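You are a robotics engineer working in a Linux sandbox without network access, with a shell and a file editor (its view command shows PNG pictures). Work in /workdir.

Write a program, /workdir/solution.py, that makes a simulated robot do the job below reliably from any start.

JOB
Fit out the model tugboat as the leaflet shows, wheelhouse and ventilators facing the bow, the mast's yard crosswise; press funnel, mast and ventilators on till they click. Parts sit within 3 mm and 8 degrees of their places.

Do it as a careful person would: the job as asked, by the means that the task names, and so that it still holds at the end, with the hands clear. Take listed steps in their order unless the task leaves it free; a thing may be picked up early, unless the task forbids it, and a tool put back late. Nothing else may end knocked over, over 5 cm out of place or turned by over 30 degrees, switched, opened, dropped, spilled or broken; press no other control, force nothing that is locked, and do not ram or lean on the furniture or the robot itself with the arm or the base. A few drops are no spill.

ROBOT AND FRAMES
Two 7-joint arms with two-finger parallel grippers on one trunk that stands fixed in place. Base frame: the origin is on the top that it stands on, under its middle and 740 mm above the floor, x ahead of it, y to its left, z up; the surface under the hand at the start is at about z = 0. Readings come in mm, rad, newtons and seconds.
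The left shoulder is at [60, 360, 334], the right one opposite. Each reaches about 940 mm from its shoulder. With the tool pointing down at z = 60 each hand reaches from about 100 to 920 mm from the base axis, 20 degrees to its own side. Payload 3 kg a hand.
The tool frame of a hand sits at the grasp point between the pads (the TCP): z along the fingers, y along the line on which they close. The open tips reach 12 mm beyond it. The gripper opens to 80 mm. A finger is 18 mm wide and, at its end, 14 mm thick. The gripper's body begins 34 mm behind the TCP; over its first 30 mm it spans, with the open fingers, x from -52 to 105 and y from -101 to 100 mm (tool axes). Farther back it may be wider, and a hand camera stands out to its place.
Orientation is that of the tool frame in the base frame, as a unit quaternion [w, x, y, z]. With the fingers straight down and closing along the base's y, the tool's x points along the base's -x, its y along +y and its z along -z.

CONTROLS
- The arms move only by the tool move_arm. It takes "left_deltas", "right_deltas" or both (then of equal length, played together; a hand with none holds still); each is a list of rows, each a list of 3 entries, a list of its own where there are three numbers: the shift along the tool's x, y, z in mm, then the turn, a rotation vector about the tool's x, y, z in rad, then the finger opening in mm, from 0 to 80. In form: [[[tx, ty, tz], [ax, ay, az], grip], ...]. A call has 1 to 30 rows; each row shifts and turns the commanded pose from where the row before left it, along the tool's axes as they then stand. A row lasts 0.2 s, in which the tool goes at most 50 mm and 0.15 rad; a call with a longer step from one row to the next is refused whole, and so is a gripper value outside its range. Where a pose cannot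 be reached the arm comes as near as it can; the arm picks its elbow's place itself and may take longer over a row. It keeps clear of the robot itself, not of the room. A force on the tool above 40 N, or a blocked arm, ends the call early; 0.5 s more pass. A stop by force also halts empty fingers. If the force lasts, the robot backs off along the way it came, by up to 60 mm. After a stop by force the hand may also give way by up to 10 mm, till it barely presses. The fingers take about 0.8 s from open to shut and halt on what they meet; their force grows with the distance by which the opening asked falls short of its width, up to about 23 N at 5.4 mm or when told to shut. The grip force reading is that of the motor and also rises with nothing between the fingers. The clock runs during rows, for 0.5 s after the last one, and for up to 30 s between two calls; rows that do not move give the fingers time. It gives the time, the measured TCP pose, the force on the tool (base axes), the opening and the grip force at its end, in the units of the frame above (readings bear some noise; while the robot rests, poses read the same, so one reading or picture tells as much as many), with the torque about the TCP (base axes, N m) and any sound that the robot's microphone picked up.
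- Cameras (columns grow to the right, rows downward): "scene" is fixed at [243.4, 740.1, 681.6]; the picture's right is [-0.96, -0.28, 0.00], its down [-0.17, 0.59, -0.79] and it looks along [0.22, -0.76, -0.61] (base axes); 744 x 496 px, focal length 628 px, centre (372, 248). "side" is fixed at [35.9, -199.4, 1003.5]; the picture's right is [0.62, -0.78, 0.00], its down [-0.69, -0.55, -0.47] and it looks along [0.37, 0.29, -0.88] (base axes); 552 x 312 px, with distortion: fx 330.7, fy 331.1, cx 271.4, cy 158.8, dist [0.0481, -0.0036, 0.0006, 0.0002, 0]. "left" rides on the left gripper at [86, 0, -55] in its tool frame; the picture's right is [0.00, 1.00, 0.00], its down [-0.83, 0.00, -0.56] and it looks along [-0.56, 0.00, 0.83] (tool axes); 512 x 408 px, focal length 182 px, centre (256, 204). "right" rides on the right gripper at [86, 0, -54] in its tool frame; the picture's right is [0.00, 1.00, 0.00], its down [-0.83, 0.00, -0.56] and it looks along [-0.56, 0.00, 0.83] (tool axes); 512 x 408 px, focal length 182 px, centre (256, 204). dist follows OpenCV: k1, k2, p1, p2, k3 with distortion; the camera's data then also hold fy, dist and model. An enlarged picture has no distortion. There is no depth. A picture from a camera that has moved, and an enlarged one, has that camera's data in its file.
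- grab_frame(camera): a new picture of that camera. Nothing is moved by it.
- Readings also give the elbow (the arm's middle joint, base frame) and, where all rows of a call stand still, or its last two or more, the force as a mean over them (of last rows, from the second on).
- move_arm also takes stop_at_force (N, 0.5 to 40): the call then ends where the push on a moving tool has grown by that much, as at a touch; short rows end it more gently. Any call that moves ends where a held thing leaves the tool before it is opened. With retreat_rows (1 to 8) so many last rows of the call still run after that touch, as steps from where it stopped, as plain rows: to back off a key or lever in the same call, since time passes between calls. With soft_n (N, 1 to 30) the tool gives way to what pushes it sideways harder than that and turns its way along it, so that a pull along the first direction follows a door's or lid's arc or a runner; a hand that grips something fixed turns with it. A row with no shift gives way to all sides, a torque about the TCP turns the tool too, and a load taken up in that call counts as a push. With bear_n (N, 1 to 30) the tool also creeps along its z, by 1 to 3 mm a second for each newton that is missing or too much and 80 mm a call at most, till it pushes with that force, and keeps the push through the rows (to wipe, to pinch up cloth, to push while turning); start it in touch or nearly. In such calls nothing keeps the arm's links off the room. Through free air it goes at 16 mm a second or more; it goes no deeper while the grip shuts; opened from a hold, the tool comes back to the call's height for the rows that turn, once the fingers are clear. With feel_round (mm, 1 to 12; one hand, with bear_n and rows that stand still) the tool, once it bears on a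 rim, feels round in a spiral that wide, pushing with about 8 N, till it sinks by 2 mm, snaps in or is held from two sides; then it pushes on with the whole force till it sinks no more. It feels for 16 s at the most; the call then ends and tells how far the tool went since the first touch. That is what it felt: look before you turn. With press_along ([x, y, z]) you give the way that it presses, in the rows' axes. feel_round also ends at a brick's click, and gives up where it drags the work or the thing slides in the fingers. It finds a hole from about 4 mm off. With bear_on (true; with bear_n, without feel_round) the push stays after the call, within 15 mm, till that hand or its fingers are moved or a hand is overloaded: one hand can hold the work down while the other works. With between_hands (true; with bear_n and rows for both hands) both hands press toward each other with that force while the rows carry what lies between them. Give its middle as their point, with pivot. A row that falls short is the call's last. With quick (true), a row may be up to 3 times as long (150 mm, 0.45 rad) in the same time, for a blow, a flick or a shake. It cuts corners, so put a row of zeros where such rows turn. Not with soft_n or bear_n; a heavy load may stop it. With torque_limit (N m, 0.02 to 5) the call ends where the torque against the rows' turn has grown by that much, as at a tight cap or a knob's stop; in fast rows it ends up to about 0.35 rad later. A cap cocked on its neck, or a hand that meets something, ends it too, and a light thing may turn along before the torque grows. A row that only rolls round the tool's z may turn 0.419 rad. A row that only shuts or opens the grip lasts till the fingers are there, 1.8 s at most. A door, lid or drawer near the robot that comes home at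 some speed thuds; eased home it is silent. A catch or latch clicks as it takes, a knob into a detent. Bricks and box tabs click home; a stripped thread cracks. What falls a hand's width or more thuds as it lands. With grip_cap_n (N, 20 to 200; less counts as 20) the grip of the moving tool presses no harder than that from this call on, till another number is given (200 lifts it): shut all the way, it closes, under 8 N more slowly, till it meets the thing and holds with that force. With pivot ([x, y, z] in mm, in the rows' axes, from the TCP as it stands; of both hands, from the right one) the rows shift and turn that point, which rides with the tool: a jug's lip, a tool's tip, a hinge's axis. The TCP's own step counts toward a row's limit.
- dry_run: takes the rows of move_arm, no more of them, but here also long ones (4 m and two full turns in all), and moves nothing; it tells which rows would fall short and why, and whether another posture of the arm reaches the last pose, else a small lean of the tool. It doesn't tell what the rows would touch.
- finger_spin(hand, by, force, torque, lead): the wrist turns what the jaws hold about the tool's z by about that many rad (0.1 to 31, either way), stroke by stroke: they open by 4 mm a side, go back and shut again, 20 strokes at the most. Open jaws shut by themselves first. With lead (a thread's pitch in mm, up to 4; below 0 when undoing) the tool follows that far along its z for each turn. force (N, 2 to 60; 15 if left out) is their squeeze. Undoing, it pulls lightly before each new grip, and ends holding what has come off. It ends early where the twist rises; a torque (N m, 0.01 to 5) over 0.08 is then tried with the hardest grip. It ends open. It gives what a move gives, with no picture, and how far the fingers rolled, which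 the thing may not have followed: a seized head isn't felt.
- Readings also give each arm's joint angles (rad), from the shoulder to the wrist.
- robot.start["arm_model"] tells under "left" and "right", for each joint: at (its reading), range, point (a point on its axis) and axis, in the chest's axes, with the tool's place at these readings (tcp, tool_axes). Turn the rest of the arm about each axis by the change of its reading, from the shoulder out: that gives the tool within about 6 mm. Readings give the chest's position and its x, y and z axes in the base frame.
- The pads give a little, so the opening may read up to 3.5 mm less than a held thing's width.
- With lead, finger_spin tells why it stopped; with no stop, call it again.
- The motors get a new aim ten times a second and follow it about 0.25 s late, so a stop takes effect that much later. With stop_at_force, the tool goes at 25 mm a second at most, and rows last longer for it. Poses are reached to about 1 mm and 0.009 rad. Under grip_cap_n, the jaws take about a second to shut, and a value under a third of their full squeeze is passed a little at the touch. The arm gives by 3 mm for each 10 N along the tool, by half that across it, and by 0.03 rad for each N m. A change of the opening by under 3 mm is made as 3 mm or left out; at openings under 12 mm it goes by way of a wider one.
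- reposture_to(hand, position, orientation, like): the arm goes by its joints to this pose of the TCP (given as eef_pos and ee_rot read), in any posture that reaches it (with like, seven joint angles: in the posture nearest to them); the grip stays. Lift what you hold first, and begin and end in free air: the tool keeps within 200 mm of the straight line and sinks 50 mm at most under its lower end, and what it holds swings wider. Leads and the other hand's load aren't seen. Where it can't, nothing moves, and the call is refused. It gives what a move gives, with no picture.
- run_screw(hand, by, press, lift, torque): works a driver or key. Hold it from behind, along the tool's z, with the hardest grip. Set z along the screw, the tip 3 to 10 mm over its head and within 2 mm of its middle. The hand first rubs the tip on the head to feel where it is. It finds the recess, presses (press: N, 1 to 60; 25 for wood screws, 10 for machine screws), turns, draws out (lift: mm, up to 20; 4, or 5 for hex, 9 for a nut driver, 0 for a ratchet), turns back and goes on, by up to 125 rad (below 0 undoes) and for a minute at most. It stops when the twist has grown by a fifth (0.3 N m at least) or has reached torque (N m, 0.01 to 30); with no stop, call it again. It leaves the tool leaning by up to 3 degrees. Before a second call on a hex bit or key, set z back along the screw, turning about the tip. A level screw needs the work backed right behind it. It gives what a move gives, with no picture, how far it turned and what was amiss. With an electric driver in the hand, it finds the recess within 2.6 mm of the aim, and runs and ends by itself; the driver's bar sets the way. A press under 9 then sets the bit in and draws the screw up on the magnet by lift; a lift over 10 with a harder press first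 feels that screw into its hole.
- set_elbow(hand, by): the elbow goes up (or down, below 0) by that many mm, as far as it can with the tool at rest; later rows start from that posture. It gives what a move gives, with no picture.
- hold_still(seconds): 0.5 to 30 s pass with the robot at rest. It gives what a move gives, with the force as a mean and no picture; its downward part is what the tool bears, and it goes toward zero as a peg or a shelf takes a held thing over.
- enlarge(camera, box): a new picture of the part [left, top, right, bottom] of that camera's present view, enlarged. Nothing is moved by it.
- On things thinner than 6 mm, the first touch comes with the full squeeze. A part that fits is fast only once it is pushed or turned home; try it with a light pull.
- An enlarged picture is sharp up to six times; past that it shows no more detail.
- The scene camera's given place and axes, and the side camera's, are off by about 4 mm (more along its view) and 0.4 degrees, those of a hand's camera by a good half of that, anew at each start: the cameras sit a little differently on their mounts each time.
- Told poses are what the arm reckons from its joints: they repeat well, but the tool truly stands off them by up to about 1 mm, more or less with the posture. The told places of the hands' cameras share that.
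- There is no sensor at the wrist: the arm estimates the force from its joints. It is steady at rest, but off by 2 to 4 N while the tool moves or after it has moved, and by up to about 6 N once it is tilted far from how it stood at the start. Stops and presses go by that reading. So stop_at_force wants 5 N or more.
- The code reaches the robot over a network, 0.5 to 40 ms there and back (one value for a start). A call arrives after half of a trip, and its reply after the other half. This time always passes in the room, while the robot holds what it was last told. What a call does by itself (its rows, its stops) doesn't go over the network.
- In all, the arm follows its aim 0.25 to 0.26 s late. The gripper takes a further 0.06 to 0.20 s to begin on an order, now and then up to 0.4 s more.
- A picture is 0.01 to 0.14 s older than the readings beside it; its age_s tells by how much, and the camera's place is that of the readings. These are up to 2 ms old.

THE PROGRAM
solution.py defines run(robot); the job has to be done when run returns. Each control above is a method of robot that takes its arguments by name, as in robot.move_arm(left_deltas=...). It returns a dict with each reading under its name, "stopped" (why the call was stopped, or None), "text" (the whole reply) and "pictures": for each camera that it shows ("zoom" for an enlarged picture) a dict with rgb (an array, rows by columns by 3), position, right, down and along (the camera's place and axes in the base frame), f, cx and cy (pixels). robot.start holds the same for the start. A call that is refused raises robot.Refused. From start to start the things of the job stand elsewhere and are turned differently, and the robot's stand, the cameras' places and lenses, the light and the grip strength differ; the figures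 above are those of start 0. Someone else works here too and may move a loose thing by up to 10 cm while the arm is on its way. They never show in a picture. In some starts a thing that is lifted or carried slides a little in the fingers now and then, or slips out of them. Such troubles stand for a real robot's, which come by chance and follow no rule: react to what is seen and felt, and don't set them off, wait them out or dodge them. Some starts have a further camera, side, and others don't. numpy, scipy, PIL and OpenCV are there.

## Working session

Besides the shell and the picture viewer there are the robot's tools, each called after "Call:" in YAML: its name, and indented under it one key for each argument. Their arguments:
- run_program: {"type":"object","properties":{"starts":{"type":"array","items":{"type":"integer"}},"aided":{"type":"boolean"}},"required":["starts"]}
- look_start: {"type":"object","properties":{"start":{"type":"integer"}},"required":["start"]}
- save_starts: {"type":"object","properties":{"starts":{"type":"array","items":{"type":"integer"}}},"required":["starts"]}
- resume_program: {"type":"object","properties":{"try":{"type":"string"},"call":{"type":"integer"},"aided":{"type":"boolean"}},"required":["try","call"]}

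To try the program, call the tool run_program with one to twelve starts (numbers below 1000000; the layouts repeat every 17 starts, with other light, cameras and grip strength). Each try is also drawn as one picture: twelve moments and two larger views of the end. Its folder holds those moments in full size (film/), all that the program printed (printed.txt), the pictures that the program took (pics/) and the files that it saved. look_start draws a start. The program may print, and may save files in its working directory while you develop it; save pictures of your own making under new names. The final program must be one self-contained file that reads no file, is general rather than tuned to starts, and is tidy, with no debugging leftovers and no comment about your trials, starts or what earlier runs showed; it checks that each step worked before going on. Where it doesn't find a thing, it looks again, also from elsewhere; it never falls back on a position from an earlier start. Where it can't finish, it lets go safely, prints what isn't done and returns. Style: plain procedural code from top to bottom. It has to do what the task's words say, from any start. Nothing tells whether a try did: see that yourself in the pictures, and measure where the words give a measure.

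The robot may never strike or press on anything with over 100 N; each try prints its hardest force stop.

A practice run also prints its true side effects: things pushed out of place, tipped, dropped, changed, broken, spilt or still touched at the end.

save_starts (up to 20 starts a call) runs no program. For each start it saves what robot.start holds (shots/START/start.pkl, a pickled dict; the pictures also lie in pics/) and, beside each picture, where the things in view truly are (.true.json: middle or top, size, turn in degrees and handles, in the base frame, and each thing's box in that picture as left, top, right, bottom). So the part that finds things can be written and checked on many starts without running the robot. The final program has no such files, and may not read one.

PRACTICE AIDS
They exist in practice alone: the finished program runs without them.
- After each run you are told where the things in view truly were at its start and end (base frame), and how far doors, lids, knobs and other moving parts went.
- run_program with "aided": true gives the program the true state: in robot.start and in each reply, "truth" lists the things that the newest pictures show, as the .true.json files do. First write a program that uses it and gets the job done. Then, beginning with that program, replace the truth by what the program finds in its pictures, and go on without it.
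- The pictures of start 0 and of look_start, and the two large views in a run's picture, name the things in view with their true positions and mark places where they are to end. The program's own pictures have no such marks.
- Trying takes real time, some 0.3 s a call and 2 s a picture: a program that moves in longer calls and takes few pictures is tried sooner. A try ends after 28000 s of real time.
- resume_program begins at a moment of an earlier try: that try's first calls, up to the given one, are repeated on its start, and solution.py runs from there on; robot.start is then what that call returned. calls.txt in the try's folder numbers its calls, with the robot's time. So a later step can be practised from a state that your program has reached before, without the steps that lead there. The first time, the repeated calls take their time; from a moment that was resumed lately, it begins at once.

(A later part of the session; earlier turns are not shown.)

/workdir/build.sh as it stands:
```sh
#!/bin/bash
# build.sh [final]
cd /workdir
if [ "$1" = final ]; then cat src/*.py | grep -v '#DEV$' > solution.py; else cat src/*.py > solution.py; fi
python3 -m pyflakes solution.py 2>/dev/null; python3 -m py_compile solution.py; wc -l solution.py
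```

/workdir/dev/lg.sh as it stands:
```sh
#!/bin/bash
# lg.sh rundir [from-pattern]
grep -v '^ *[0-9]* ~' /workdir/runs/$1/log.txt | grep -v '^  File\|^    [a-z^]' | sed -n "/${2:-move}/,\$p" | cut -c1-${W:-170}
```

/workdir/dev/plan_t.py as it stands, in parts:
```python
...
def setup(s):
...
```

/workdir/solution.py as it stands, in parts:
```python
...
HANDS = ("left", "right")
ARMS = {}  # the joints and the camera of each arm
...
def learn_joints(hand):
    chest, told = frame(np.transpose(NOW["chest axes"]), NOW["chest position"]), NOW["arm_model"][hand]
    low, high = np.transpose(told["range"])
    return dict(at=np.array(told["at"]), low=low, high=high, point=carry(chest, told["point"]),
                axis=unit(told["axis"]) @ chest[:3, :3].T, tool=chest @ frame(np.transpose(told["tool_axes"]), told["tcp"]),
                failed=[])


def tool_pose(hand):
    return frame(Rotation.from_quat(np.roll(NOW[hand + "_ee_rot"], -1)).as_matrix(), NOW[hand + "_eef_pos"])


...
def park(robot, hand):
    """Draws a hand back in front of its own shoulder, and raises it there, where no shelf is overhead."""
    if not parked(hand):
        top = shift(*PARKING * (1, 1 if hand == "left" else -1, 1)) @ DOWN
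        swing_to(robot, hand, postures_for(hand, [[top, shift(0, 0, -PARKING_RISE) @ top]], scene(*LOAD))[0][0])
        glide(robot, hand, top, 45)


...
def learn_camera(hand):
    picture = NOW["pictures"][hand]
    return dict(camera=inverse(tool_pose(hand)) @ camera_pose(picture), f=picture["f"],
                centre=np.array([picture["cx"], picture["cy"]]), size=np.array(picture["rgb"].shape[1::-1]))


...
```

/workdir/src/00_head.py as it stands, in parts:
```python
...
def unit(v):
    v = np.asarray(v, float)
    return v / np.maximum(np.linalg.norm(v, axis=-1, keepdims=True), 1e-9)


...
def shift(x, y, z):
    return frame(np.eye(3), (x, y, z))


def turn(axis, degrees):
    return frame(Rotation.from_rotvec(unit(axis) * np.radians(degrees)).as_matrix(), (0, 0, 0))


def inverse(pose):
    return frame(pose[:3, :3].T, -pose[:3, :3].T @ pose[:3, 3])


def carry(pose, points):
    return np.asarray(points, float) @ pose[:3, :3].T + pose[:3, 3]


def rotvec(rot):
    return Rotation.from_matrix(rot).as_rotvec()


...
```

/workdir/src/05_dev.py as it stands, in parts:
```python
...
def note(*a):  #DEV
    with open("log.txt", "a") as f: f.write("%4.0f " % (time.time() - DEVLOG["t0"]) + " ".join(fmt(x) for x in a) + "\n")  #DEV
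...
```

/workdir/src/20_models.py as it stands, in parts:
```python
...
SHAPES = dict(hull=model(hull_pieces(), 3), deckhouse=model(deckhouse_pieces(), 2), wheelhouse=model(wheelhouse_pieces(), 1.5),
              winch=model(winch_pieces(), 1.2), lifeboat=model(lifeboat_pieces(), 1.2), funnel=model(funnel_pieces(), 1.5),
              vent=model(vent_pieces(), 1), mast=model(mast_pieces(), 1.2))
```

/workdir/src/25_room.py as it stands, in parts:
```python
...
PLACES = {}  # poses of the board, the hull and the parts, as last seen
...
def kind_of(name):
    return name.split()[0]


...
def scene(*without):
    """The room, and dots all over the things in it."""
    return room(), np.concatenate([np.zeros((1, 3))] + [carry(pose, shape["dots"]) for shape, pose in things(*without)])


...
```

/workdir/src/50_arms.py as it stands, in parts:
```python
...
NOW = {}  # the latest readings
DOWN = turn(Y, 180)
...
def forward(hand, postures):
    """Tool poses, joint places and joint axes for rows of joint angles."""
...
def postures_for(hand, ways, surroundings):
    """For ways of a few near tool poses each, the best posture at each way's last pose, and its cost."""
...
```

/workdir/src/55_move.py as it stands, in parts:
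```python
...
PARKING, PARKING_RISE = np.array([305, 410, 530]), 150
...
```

View /workdir/runs/017_start5/film/07_16s.png

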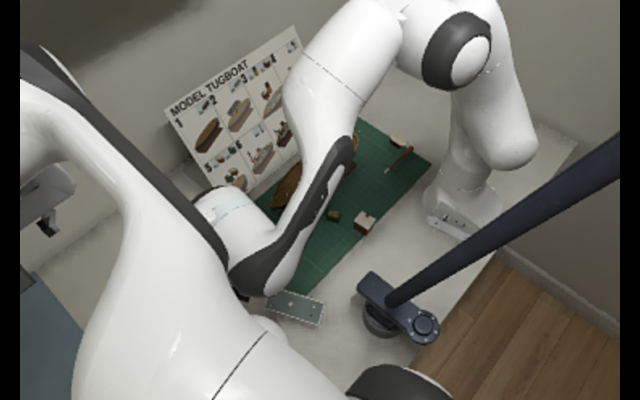

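```bash
cd /workdir; ./build.sh; cd dev; cat lib.py; cat > ref.py <<'E'
from plan_t import *
setup(5)
np.set_printoptions(precision=0,suppress=True,linewidth=200)
top=shift(*PARKING)@DOWN
ql=postures_for('left',[[top]],scene())[0][0];print(ql.round(2).tolist())
_,pl,_=forward('left',ql[None]);print('left joints',pl[0].tolist())
Q=[('ok',[0.6,0.1,0.2,2.1,-0.1,1.0,-0.2]),('ok',[0.85,0.25,0.46,2.15,-0.25,0.9,-0.36]),('ok',[0.78,0.19,0.64,2.165,-0.35,1.02,-1.08]),('ok',[0.97,0.48,0.39,1.77,-0.23,1.22,-2.02]),
('ok',[0.66,0.43,0.71,1.76,-0.42,1.58,-2.23]),('ok',[1.34,0.13,0.1,2.45,-0.02,0.56,-0.11]),('ok',[1.77,0.16,-0.34,2.25,-0.04,0.9,-1.12]),('ok',[1.39,0.3,-0.04,2.21,0.07,0.89,-0.04]),('ok',[1.28,0.16,0.13,2.17,-0.04,1.,-1.12]),
('R',[0.71,0.13,0.82,2.18,-0.45,1.14,-1.81]),('R',[1.31,0.5,0.,1.88,0,0.76,-1.83]),('R',[1.31,0.57,0.,1.88,0.11,1.18,0.89]),('R',[0.63,0.59,0.92,1.62,-0.58,1.43,-3.38]),('R',[1.48,0.1,0.01,2.13,-0.36,1.14,-1.92]),('R',[2.14,0.18,-0.72,2.06,-0.07,1.23,-2.12]),('R',[1.36,0.19,0.02,1.89,-0.03,1.44,-2.14])]
for tag,q in Q:
    T,p,a=forward('right',np.array([q]));T=T[0]
    pts=dict(tcp=T[:3,3],cam=carry(T,(94,0,-64)),p1=carry(T,(0,102,-80)),p2=carry(T,(0,-102,-80)),w=carry(T,(0,0,-230)))
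    col=lambda v:np.linalg.norm(v[:2]-(60,360))
    print(tag,' '.join('%s %s d%.0f'%(k,v,col(v)) for k,v in pts.items()),'elb',p[0,3])
E
python ref.py
```

```text
1478 solution.py
import sys,glob,pickle,os
sys.path.insert(0,'/workdir/dev')
from grid import tile
for f in sorted(glob.glob('/workdir/src/[0-8]*.py')): exec(compile(open(f).read(),f,'exec'))
def mkview(z,hands=(),corr=None):
    cam=frame(np.array([z['right'],z['down'],z['along']]).T,z['position'])
    u,_,vt=np.linalg.svd(cam[:3,:3]);cam[:3,:3]=u@vt
    if corr is not None: cam=cam@corr
    return dict(image=cv2.GaussianBlur(z['rgb'].astype(np.float32),(0,0),1.0),rgb=z['rgb'],to_camera=inverse(cam),eye=cam[:3,3],f=z['f'],centre=np.array([z['cx'],z['cy']])-0.5,hands=list(hands))
def hands_of(p,R,gap): return [(solid(hand_pieces(gap)[:9]),frame(R,p))]
def draw(view,items,scale=1,others=(),crop=None):
    im=np.clip(255*(view['rgb'][:,:,::-1]/255.*1.15)**0.8,0,255).astype(np.uint8)
    im=cv2.resize(im,None,fx=scale,fy=scale,interpolation=cv2.INTER_CUBIC)
    for shape,pose in items:
        ch=facing_edges(shape,carry(inverse(pose),view['eye']))
        ch=ch[in_sight(shape,pose,view,shape['edge'][ch],list(others))]
        for u,v in project(view,carry(pose,shape['edge'][ch]))[0]:
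            cv2.circle(im,(int(((u+.5)*scale-.5)*16),int(((v+.5)*scale-.5)*16)),12,(255,0,255),-1,cv2.LINE_AA,4)
    return im

def quatR(q): return Rotation.from_quat(list(q[1:])+[q[0]]).as_matrix()
def survey(s): return pickle.load(open(glob.glob(f'/workdir/runs/00[78]_start{s}/survey.pkl')[0],'rb'))
KIND={'deckhouse':'deckhouse','wheelhouse':'wheelhouse','towing winch':'winch','lifeboat':'lifeboat','funnel':'funnel','cowl ventilator':'vent','mast':'mast'}
def truth(s):
    import json
    T={}
    for f in glob.glob(f'/workdir/shots/{s}/pics/*.true.json'):
        for t in json.load(open(f))['things']: T[t['name'],tuple(t['centre'])]=t
    for t in survey(s)[2]:
        if not any(n==t['name'] and np.linalg.norm(np.subtract(c,t['centre']))<4 for n,c in T): T[t['name'],tuple(t['centre'])]=t
    return [dict(t,kind=KIND[t['name']]) for t in T.values() if t['name'] in KIND]
def survey_views(s):
    MO=pickle.load(open('/workdir/dev/mounts.pkl','rb'));bx,by,tr,D=survey(s)
    return bx,by,[dict(mkview(x[3],hands_of(*x[4],80),shift(*MO[s,x[0]]-(0,0,1.3))),hand=x[0]) for x in D if x[2][1]<200]
def crop(v,items,P,half=45,size=150):
    c,d=project(v,np.array(P,float));k=size/(2*half*v['f']/d);im=draw(v,items,k)
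    im=np.pad(im,((size,size),(size,size),(0,0)));u,w=np.clip((c*k+size/2).astype(int),0,np.array(im.shape[1::-1])-size)
    return im[w:w+size,u:u+size]
def add_tints(V):
    for h in ('left','right'):
        f=np.concatenate([tints(v['image'][::4,::4]).reshape(-1,3) for v in V if v['hand']==h])
        ref=np.median(f[f[:,0]<-.15],0)
        for v in V:
            if v['hand']==h: v['tint']=tints(v['image'])-ref
[-0.16, -0.92, -0.02, 2.32, -0.02, 1.74, -0.18]
left joints [[60.056000000000004, 360.024, 334.1], [60.056000000000004, 360.024, 334.1], [-188.88738684162286, 319.66656390007176, 524.5714094954892], [-140.1528315931124, 329.3751325930847, 590.3384064099214], [218.34195338171, 394.51602700580025, 736.9914188095236], [218.34195338171, 394.51602700580025, 736.9914188095236], [304.9900000002499, 410.00000100000005, 629.9999995000001]]
ok tcp [451.  26. 271.] d515 cam [404. -51. 341.] d536 p1 [362.  82. 345.] d410 p2 [539. -18. 355.] d610 w [449.  45. 500.] d501 elb [ 143. -283.  640.]
ok tcp [216. 156. 188.] d257 cam [237.  75. 265.] d335 p1 [113. 140. 265.] d226 p2 [310. 193. 269.] d301 w [204. 187. 415.] d225 elb [ 132. -223.  622.]
ok tcp [174. 147. 215.] d241 cam [248. 122. 297.] d303 p1 [118.  70. 303.] d295 p2 [204. 254. 282.] d179 w [138. 190. 438.] d187 elb [ 114. -237.  632.]
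ok tcp [220. 212. 192.] d218 cam [310. 259. 243.] d270 p1 [256. 142. 295.] d293 p2 [188. 327. 243.] d132 w [226. 276. 413.] d185 elb [ 155. -166.  579.]
ok tcp [256. 143. 257.] d292 cam [330. 221. 291.] d304 p1 [306. 110. 371.] d351 p2 [195. 255. 281.] d171 w [242. 256. 456.] d209 elb [ 176. -202.  595.]
ok tcp [122. 122. 149.] d246 cam [122.  27. 213.] d338 p1 [ 20. 122. 229.] d241 p2 [224. 121. 229.] d290 w [123. 121. 379.] d247 elb [  80. -239.  637.]
ok tcp [141. 137. 189.] d237 cam [216.  99. 265.] d304 p1 [ 81.  65. 278.] d296 p2 [191. 236. 256.] d180 w [127. 176. 415.] d196 elb [  62. -230.  634.]
ok tcp [164. 127. 128.] d255 cam [149.  54. 214.] d319 p1 [ 72. 170. 209.] d190 p2 [270. 122. 201.] d317 w [186. 182. 350.] d218 elb [  94. -191.  612.]
ok tcp [146. 148. 209.] d229 cam [225. 109. 281.] d301 p1 [ 91.  79. 305.] d282 p2 [204. 246. 271.] d183 w [150. 191. 435.] d192 elb [  88. -231.  633.]
R tcp [140. 134. 241.] d239 cam [203. 191. 316.] d221 p1 [155.  64. 348.] d311 p2 [ 77. 240. 282.] d121 w [ 71. 185. 454.] d175 elb [  94. -251.  640.]
R tcp [224. 256. 144.] d195 cam [318. 255. 208.] d279 p1 [224. 153. 224.] d264 p2 [225. 357. 224.] d165 w [224. 255. 374.] d195 elb [ 118. -144.  572.]
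R tcp [180. 156.  89.] d236 cam [110. 158. 178.] d208 p1 [158. 279. 127.] d128 p2 [237. 102. 192.] d313 w [230. 254. 291.] d201 elb [ 122. -128.  556.]
R tcp [214. 243. 269.] d194 cam [177. 343. 307.] d118 p1 [302. 297. 348.] d250 p2 [110. 226. 345.] d143 w [191. 296. 492.] d145 elb [ 197. -179.  569.]
R tcp [155. 147. 256.] d233 cam [217. 204. 332.] d221 p1 [170.  76. 364.] d305 p2 [ 91. 252. 297.] d113 w [ 85. 196. 470.] d166 elb [  70. -247.  640.]
R tcp [153. 143. 257.] d237 cam [230. 201. 318.] d233 p1 [182.  79. 366.] d306 p2 [103. 255. 299.] d114 w [122. 212. 474.] d160 elb [  43. -232.  634.]
R tcp [165. 151. 289.] d234 cam [254. 207. 331.] d247 p1 [208.  92. 396.] d306 p2 [129. 269. 330.] d115 w [175. 236. 503.] d169 elb [  88. -222.  629.]
```

```bash
cd /workdir/dev; cat > pos.py <<'E'
from plan_t import *
for s in range(17):
    setup(s)
    out=[]
    for n,p in PLACES.items():
        if n in('board','hull'):continue
        c=carry(p,SHAPES[kind_of(n)]['middle'])
        d=min(np.linalg.norm(c[:2]-(60,y)) for y in(360,-360));dp=np.linalg.norm(c[:2])
        if d<230 or dp<200: out.append('%s(%.0f,%.0f) c%.0f p%.0f'%(n[:4],*c[:2],d,dp))
    print(s,PLACES['board'][:2,3].round(),len(PLACES)-2,NOW['chest position'],' '.join(out))
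E
python pos.py
```

```text
0 [355.  -9.] 8 [0.2, -0.1, 334.0] 
1 [355.  41.] 8 [-0.1, -0.1, 334.0] 
2 [305. -59.] 7 [-0.0, 0.1, 334.1] whee(229,-228) c215 p323 life(225,-302) c175 p377
3 [355.  -9.] 8 [0.0, -0.1, 334.1] deck(206,221) c202 p302 mast(232,-231) c214 p327
4 [355. -59.] 7 [0.1, -0.1, 334.0] funn(155,-22) c351 p157 vent(221,212) c219 p306
5 [ 305. -159.] 8 [0.2, 0.0, 334.1] life(281,-421) c229 p506 mast(241,-378) c181 p448
6 [355.  -9.] 8 [-0.2, -0.1, 334.0] winc(242,-233) c222 p336
7 [ 355. -109.] 7 [-0.1, 0.0, 333.9] winc(203,-229) c194 p306
8 [305. -59.] 8 [-0.0, -0.0, 333.9] deck(177,-20) c360 p178 whee(198,-307) c148 p365 life(184,-190) c210 p265 vent(219,221) c211 p311
9 [305.  -9.] 8 [0.0, 0.0, 333.8] deck(174,60) c321 p184 funn(176,259) c154 p313 life(180,-171) c224 p248 vent(152,206) c179 p256
10 [355.  -9.] 7 [0.1, -0.2, 334.0] 
11 [355.  -9.] 8 [0.0, 0.0, 334.0] winc(237,-240) c214 p337 vent(198,197) c214 p279
12 [255.  -9.] 6 [0.2, 0.1, 334.0] funn(225,211) c222 p308 whee(97,-65) c297 p117 life(193,-184) c220 p267 winc(245,-277) c203 p369 mast(117,-172) c197 p208 vent(234,260) c201 p350
13 [355.  -9.] 8 [0.0, 0.0, 334.1] funn(260,261) c223 p368 life(257,-250) c226 p358 vent(217,257) c188 p337
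14 [305. -59.] 8 [0.1, -0.1, 334.1] life(184,-219) c188 p286
15 [305.  -9.] 8 [0.0, 0.1, 334.0] winc(150,-169) c211 p226
16 [355.  41.] 8 [0.0, -0.0, 334.0] funn(257,293) c208 p389 winc(178,54) c328 p186
```

```bash
cd /workdir; cat src/00_head.py src/05_dev.py src/[1-8]*.py > solution.py; cat >> solution.py <<'E'
def run(robot):
    NOW.update(robot.start)
    for hand in HANDS:
        ARMS[hand] = dict(learn_joints(hand), **learn_camera(hand), grip=80)
    park(robot, "left")
    def probe(tag, poses):
        here = tool_pose("right"); rows = []
        for p in poses:
            d = inverse(here) @ p; rows.append([d[:3, 3].tolist(), rotvec(d[:3, :3]).tolist(), 40]); here = p
        t = time.time()
        try: r = robot.dry_run(right_deltas=rows); note(tag, "%.1f" % (time.time() - t), {k: v for k, v in r.items() if k not in ("pictures", "text")} if tag == "own 0 20" else "", r["text"].replace("\n", " / ")[:700])
        except robot.Refused as e: note(tag, "REF", e)
    for tag, c, d in (("own", np.array([60, -360.]), unit([1, .4])), ("other", np.array([60, 360.]), unit([1, -.8])), ("post", np.array([0, 0.]), unit([1, -.3]))):
        for yaw in (0, 90, 180):
            for z in (20, 200):
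                a = np.degrees(np.arctan2(d[1], d[0]))
                R = turn(Z, a + yaw - (0 if yaw < 180 else 0)) @ DOWN
                probe(f"{tag} {yaw} {z}", [shift(*(c + d * r), z) @ R for r in range(300, 60, -10)])
E
```

```text
(no output)
```

Call:
run_program:
  starts: [9]
  aided: true

```text
start 9: the program ran to its end; ended at 5 s after 22 calls; force stops 0; side effects: none; picture: runs/018_start9/film.png
truly, at the start (base frame, mm): deckhouse middle [175.0, 59.0, 27.0], turned 141.0 degrees; wheelhouse middle [262.0, 171.0, 34.0], turned -50.0 degrees; towing winch middle [273.0, 36.0, 24.0], turned 20.0 degrees; lifeboat middle [181.0, -170.0, 23.0], turned 99.0 degrees; funnel middle [177.0, 256.0, 23.0], turned -76.0 degrees; cowl ventilator middle [277.0, -11.0, 16.0], turned 129.0 degrees; cowl ventilator middle [154.0, 203.0, 12.0], turned 180.0 degrees; mast middle [250.0, -195.0, 14.0], turned -70.0 degrees; tugboat leaflet middle [569.0, -37.0, 133.0], turned -93.0 degrees; tugboat hull middle [360.0, -9.0, 47.0], turned -90.0 degrees; green project board middle [305.0, -9.0, 9.0], turned -90.0 degrees
truly, at the end (base frame, mm): deckhouse middle [175.0, 59.0, 27.0], turned 141.0 degrees; wheelhouse middle [262.0, 171.0, 34.0], turned -50.0 degrees; towing winch middle [273.0, 36.0, 24.0], turned 20.0 degrees; lifeboat middle [181.0, -170.0, 23.0], turned 99.0 degrees; funnel middle [177.0, 256.0, 23.0], turned -76.0 degrees; cowl ventilator middle [277.0, -11.0, 16.0], turned 129.0 degrees; cowl ventilator middle [154.0, 203.0, 12.0], turned 180.0 degrees; mast middle [250.0, -195.0, 14.0], turned -70.0 degrees; tugboat leaflet middle [569.0, -37.0, 133.0], turned -93.0 degrees; tugboat hull middle [360.0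, -9.0, 47.0], turned -90.0 degrees; green project board middle [305.0, -9.0, 9.0], turned -90.0 degrees
```

```bash
cd /workdir; grep -v ' ~ ' runs/018_start9/log.txt | cut -c1-520
```

```text
   6 own 0 20 1.0 {'stopped': None, 'right hand would fall short': "row 10, 11, 12, 13, 14, 15, 16, 17, 18, 19, 20, 21, 22, 23, 24 (row 10: the arm would meet the robot's body; short by 4.0 mm and 0.0 rad; no clear posture reaches the last pose from here)", 'truth': [{'name': 'deckhouse', 'centre': [175.0, 59.0, 27.0], 'size': [130.0, 52.0, 35.0], 'yaw': 141.0, 'tilt': 0, 'foot_top_z': [9.0, 44.0]}, {'name': 'wheelhouse', 'centre': [262.0, 171.0, 34.0], 'size': [37.0, 43.0, 49.0], 'yaw': -50.0, 'tilt': 0, 'foot_top
   7 own 0 200 0.8  right hand would fall short: row 6, 7, 8, 9, 10, 11, 12, 13, 14, 15, 16, 17, 18, 19, 20, 21, 22, 23, 24 (row 6: the arm would meet the robot's body; short by 8.0 mm and 0.0 rad; no clear posture reaches the last pose from here)
   8 own 90 20 1.0  right hand would fall short: row 11, 12, 13, 14, 15, 16, 17, 18, 19, 20, 21, 22, 23, 24 (row 11: the arm would meet the robot's body; short by 9.0 mm and 0.0 rad; no clear posture reaches the last pose from here)
   9 own 90 200 0.9  right hand would fall short: row 6, 7, 8, 9, 10, 11, 12, 13, 14, 15, 16, 17, 18, 19, 20, 21, 22, 23, 24 (row 6: the arm would meet the robot's body; short by 8.0 mm and 0.0 rad; no clear posture reaches the last pose from here)
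  10 own 180 20 1.5  right hand would fall short: row 16, 17, 18, 19, 20, 21, 22, 23, 24 (row 16: the arm would meet the robot's body; short by 6.0 mm and 0.0 rad; no clear posture reaches the last pose from here)
  12 own 180 200 1.1  right hand would fall short: row 1, 2, 3, 4, 5, 6, 7, 8, 9, 10, 11, 12, 13, 14, 15, 16, 17, 18, 19, 20, 21, 22, 23, 24 (row 1: the arm would meet the robot's body; short by 37.0 mm and 0.262 rad; no clear posture reaches the last pose from here)
  13 other 0 20 1.1  right hand would fall short: row 10, 11, 12, 13, 14, 15, 16, 17, 18, 19, 20, 21, 22, 23, 24 (row 10: the arm would meet the robot's body; short by 4.0 mm and 0.0 rad; no clear posture reaches the last pose from here)
  13 other 0 200 0.8  right hand would fall short: row 14, 15, 16, 17, 18, 19, 20, 21, 22, 23, 24 (row 14: the arm would meet the other arm; short by 6.0 mm and 0.0 rad; no clear posture reaches the last pose from here)
  14 other 90 20 0.8  right hand would fall short: row 11, 12, 13, 14, 15, 16, 17, 18, 19, 20, 21, 22, 23, 24 (row 11: the arm would meet the robot's body; short by 9.0 mm and 0.0 rad; no clear posture reaches the last pose from here)
  15 other 90 200 0.9  right hand would fall short: row 13, 14, 15, 16, 17, 18, 19, 20, 21, 22, 23, 24 (row 13: the arm would meet the other arm; short by 8.0 mm and 0.0 rad; no clear posture reaches the last pose from here)
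  16 other 180 20 0.9  right hand would fall short: row 16, 17, 18, 19, 20, 21, 22, 23, 24 (row 16: the arm would meet the robot's body; short by 7.0 mm and 0.0 rad; no clear posture reaches the last pose from here)
  17 other 180 200 1.1  right hand would fall short: row 16, 17, 18, 19, 20, 21, 22, 23, 24 (row 16: the arm would meet the other arm; short by 9.0 mm and 0.0 rad; no clear posture reaches the last pose from here)
  18 post 0 20 0.9  right hand would fall short: row 17, 18, 19, 20, 21, 22, 23, 24 (row 17: the arm would meet the robot's body; short by 4.0 mm and 0.0 rad; no clear posture reaches the last pose from here)
  19 post 0 200 0.7  right hand would fall short: row 23, 24 (row 23: the arm would meet the robot's body; short by 12.0 mm and 0.0 rad; no clear posture reaches the last pose from here; it does with the tool turned by [-0.122, 0.227, 0.0] rad about the base axes)
  20 post 90 20 0.9  right hand would fall short: row 18, 19, 20, 21, 22, 23, 24 (row 18: the arm would meet the robot's body; short by 6.0 mm and 0.0 rad; no clear posture reaches the last pose from here)
  20 post 90 200 0.7  right hand would fall short: row 23, 24 (row 23: the arm would meet the robot's body; short by 10.0 mm and 0.0 rad; no clear posture reaches the last pose from here; it does with the tool turned by [0.07, 0.244, 0.0] rad about the base axes)
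  22 post 180 20 1.1  right hand would fall short: row 23, 24 (row 23: the arm would meet the robot's body; short by 6.0 mm and 0.0 rad; no clear posture reaches the last pose from here; it does with the tool turned by [-0.244, 0.454, 0.0] rad about the base axes)
  22 post 180 200 0.2  every row is in reach
```

```bash
cd /workdir
W=150 dev/lg.sh 016_start2 "move wheelhouse" | grep -v "before taking\|home_in" | head -90
```

```text
 316 move wheelhouse {'cost': '1.01', 'grasp': '[0.0 -0.2 21.0|-121.5 121.5 11.6]', 'width': '34', 'opening': '48', 'goal': '[360.2 -5.5 101.9|-0.1 -0
 335 ! refused left [235.0 -241.5 143.9|-140.1 102.5 14.2] [ 1.15  0.57  0.16  1.74 -0.08  1.04 -3.07] from [ 0.74  0.16  0.07  2.03 -0.01  1.18 -2.31
 335 setback the arm could not go that way
 352 inspect wheelhouse 0.72 [231.1 -228.2 9.5|0.6 -1.1 17.7]
 353 move wheelhouse {'cost': '1.46', 'grasp': '[0.6 0.0 20.8|-0.0 -145.8 -0.0]', 'width': '40', 'opening': '54', 'goal': '[360.2 -5.5 101.9|-0.1 -0.4
 366 near wheelhouse 0.96 [-0.5 -0.3 -0.8|-0.1 0.9 0.1]
 372 grasp off [-0.3 0.1 -0.3|-0.2 0.0 0.0]
 381 in hand wheelhouse 0.89 [-0.2 -0.1 0.3|-0.3 -1.0 -0.7] 0.89 [-10.4 -0.2 17.7|-0.8 146.7 0.7] [-10.4 -0.2 17.7|-0.8 146.7 0.6]
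 397 carrier deckhouse 0.81 [-1.4 0.4 -0.3|0.3 -0.0 -0.4]
 402 in hand wheelhouse 0.87 [-0.1 -0.1 0.1|0.3 -0.1 0.2] 0.86 [-10.2 0.1 17.7|-0.6 146.8 0.2] [-10.2 0.1 17.7|-0.6 146.8 0.2]
 403 carrier deckhouse 0.86 [0.1 -0.2 -0.1|0.0 0.0 -0.0]
 412 in hand wheelhouse 0.86 [0.0 0.1 -0.0|-0.2 0.0 -0.2] 0.86 [-10.3 -0.1 17.7|-0.7 146.8 0.5] [-10.3 -0.1 17.7|-0.7 146.8 0.5]
 413 carrier deckhouse 0.89 [0.0 0.1 0.1|0.0 0.1 -0.0]
 422 ! mov l t275.4 [360.8 -5.9 127.9|108.4 -108.4 32.0] F [-0.1  0.1  0.8] g 39.60 {'stop_at_force': 8} row 6 (left hand): the force on the tool chan
 422 down [ 0.37 -0.16  5.87]
 467 ! mov l t291.6 [358.7 -4.3 122.7|108.0 -108.0 33.7] F [ 3.5 -0.8  0.2] g 39.60 {'bear_n': 10, 'feel_round': 3} row 12 (left hand): it sank and be
 467 felt [-1.73  1.44  0.67]
 478 move funnel {'cost': '2.77', 'grasp': '[-6.9 2.3 28.0|133.4 -21.3 101.6]', 'width': '28', 'opening': '42', 'goal': '[359.9 -57.8 101.5|0.1 -0.1 1
 498 setback there is no room for the fingers
 508 inspect funnel 0.76 [269.0 222.2 22.9|43.3 81.5 -45.1]
 511 move funnel {'cost': '3.38', 'grasp': '[-8.8 -1.2 27.7|-134.8 -9.1 -111.4]', 'width': '28', 'opening': '42', 'goal': '[359.9 -57.8 101.5|0.1 -0.1
 526 near funnel 0.84 [-0.1 0.1 -0.0|-0.1 0.1 1.1]
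 531 grasp off [-0.2 0.4 0.3|-0.1 -0.2 -0.0]
 537 in hand funnel 0.89 [0.1 -0.0 0.5|0.2 0.6 -0.2] 0.89 [-25.6 -0.0 13.0|134.4 9.5 111.7] [-25.6 -0.0 13.0|134.3 9.5 111.7]
 537 Traceback (most recent call last):
<run_path>.Setback: no arm reaches there
```

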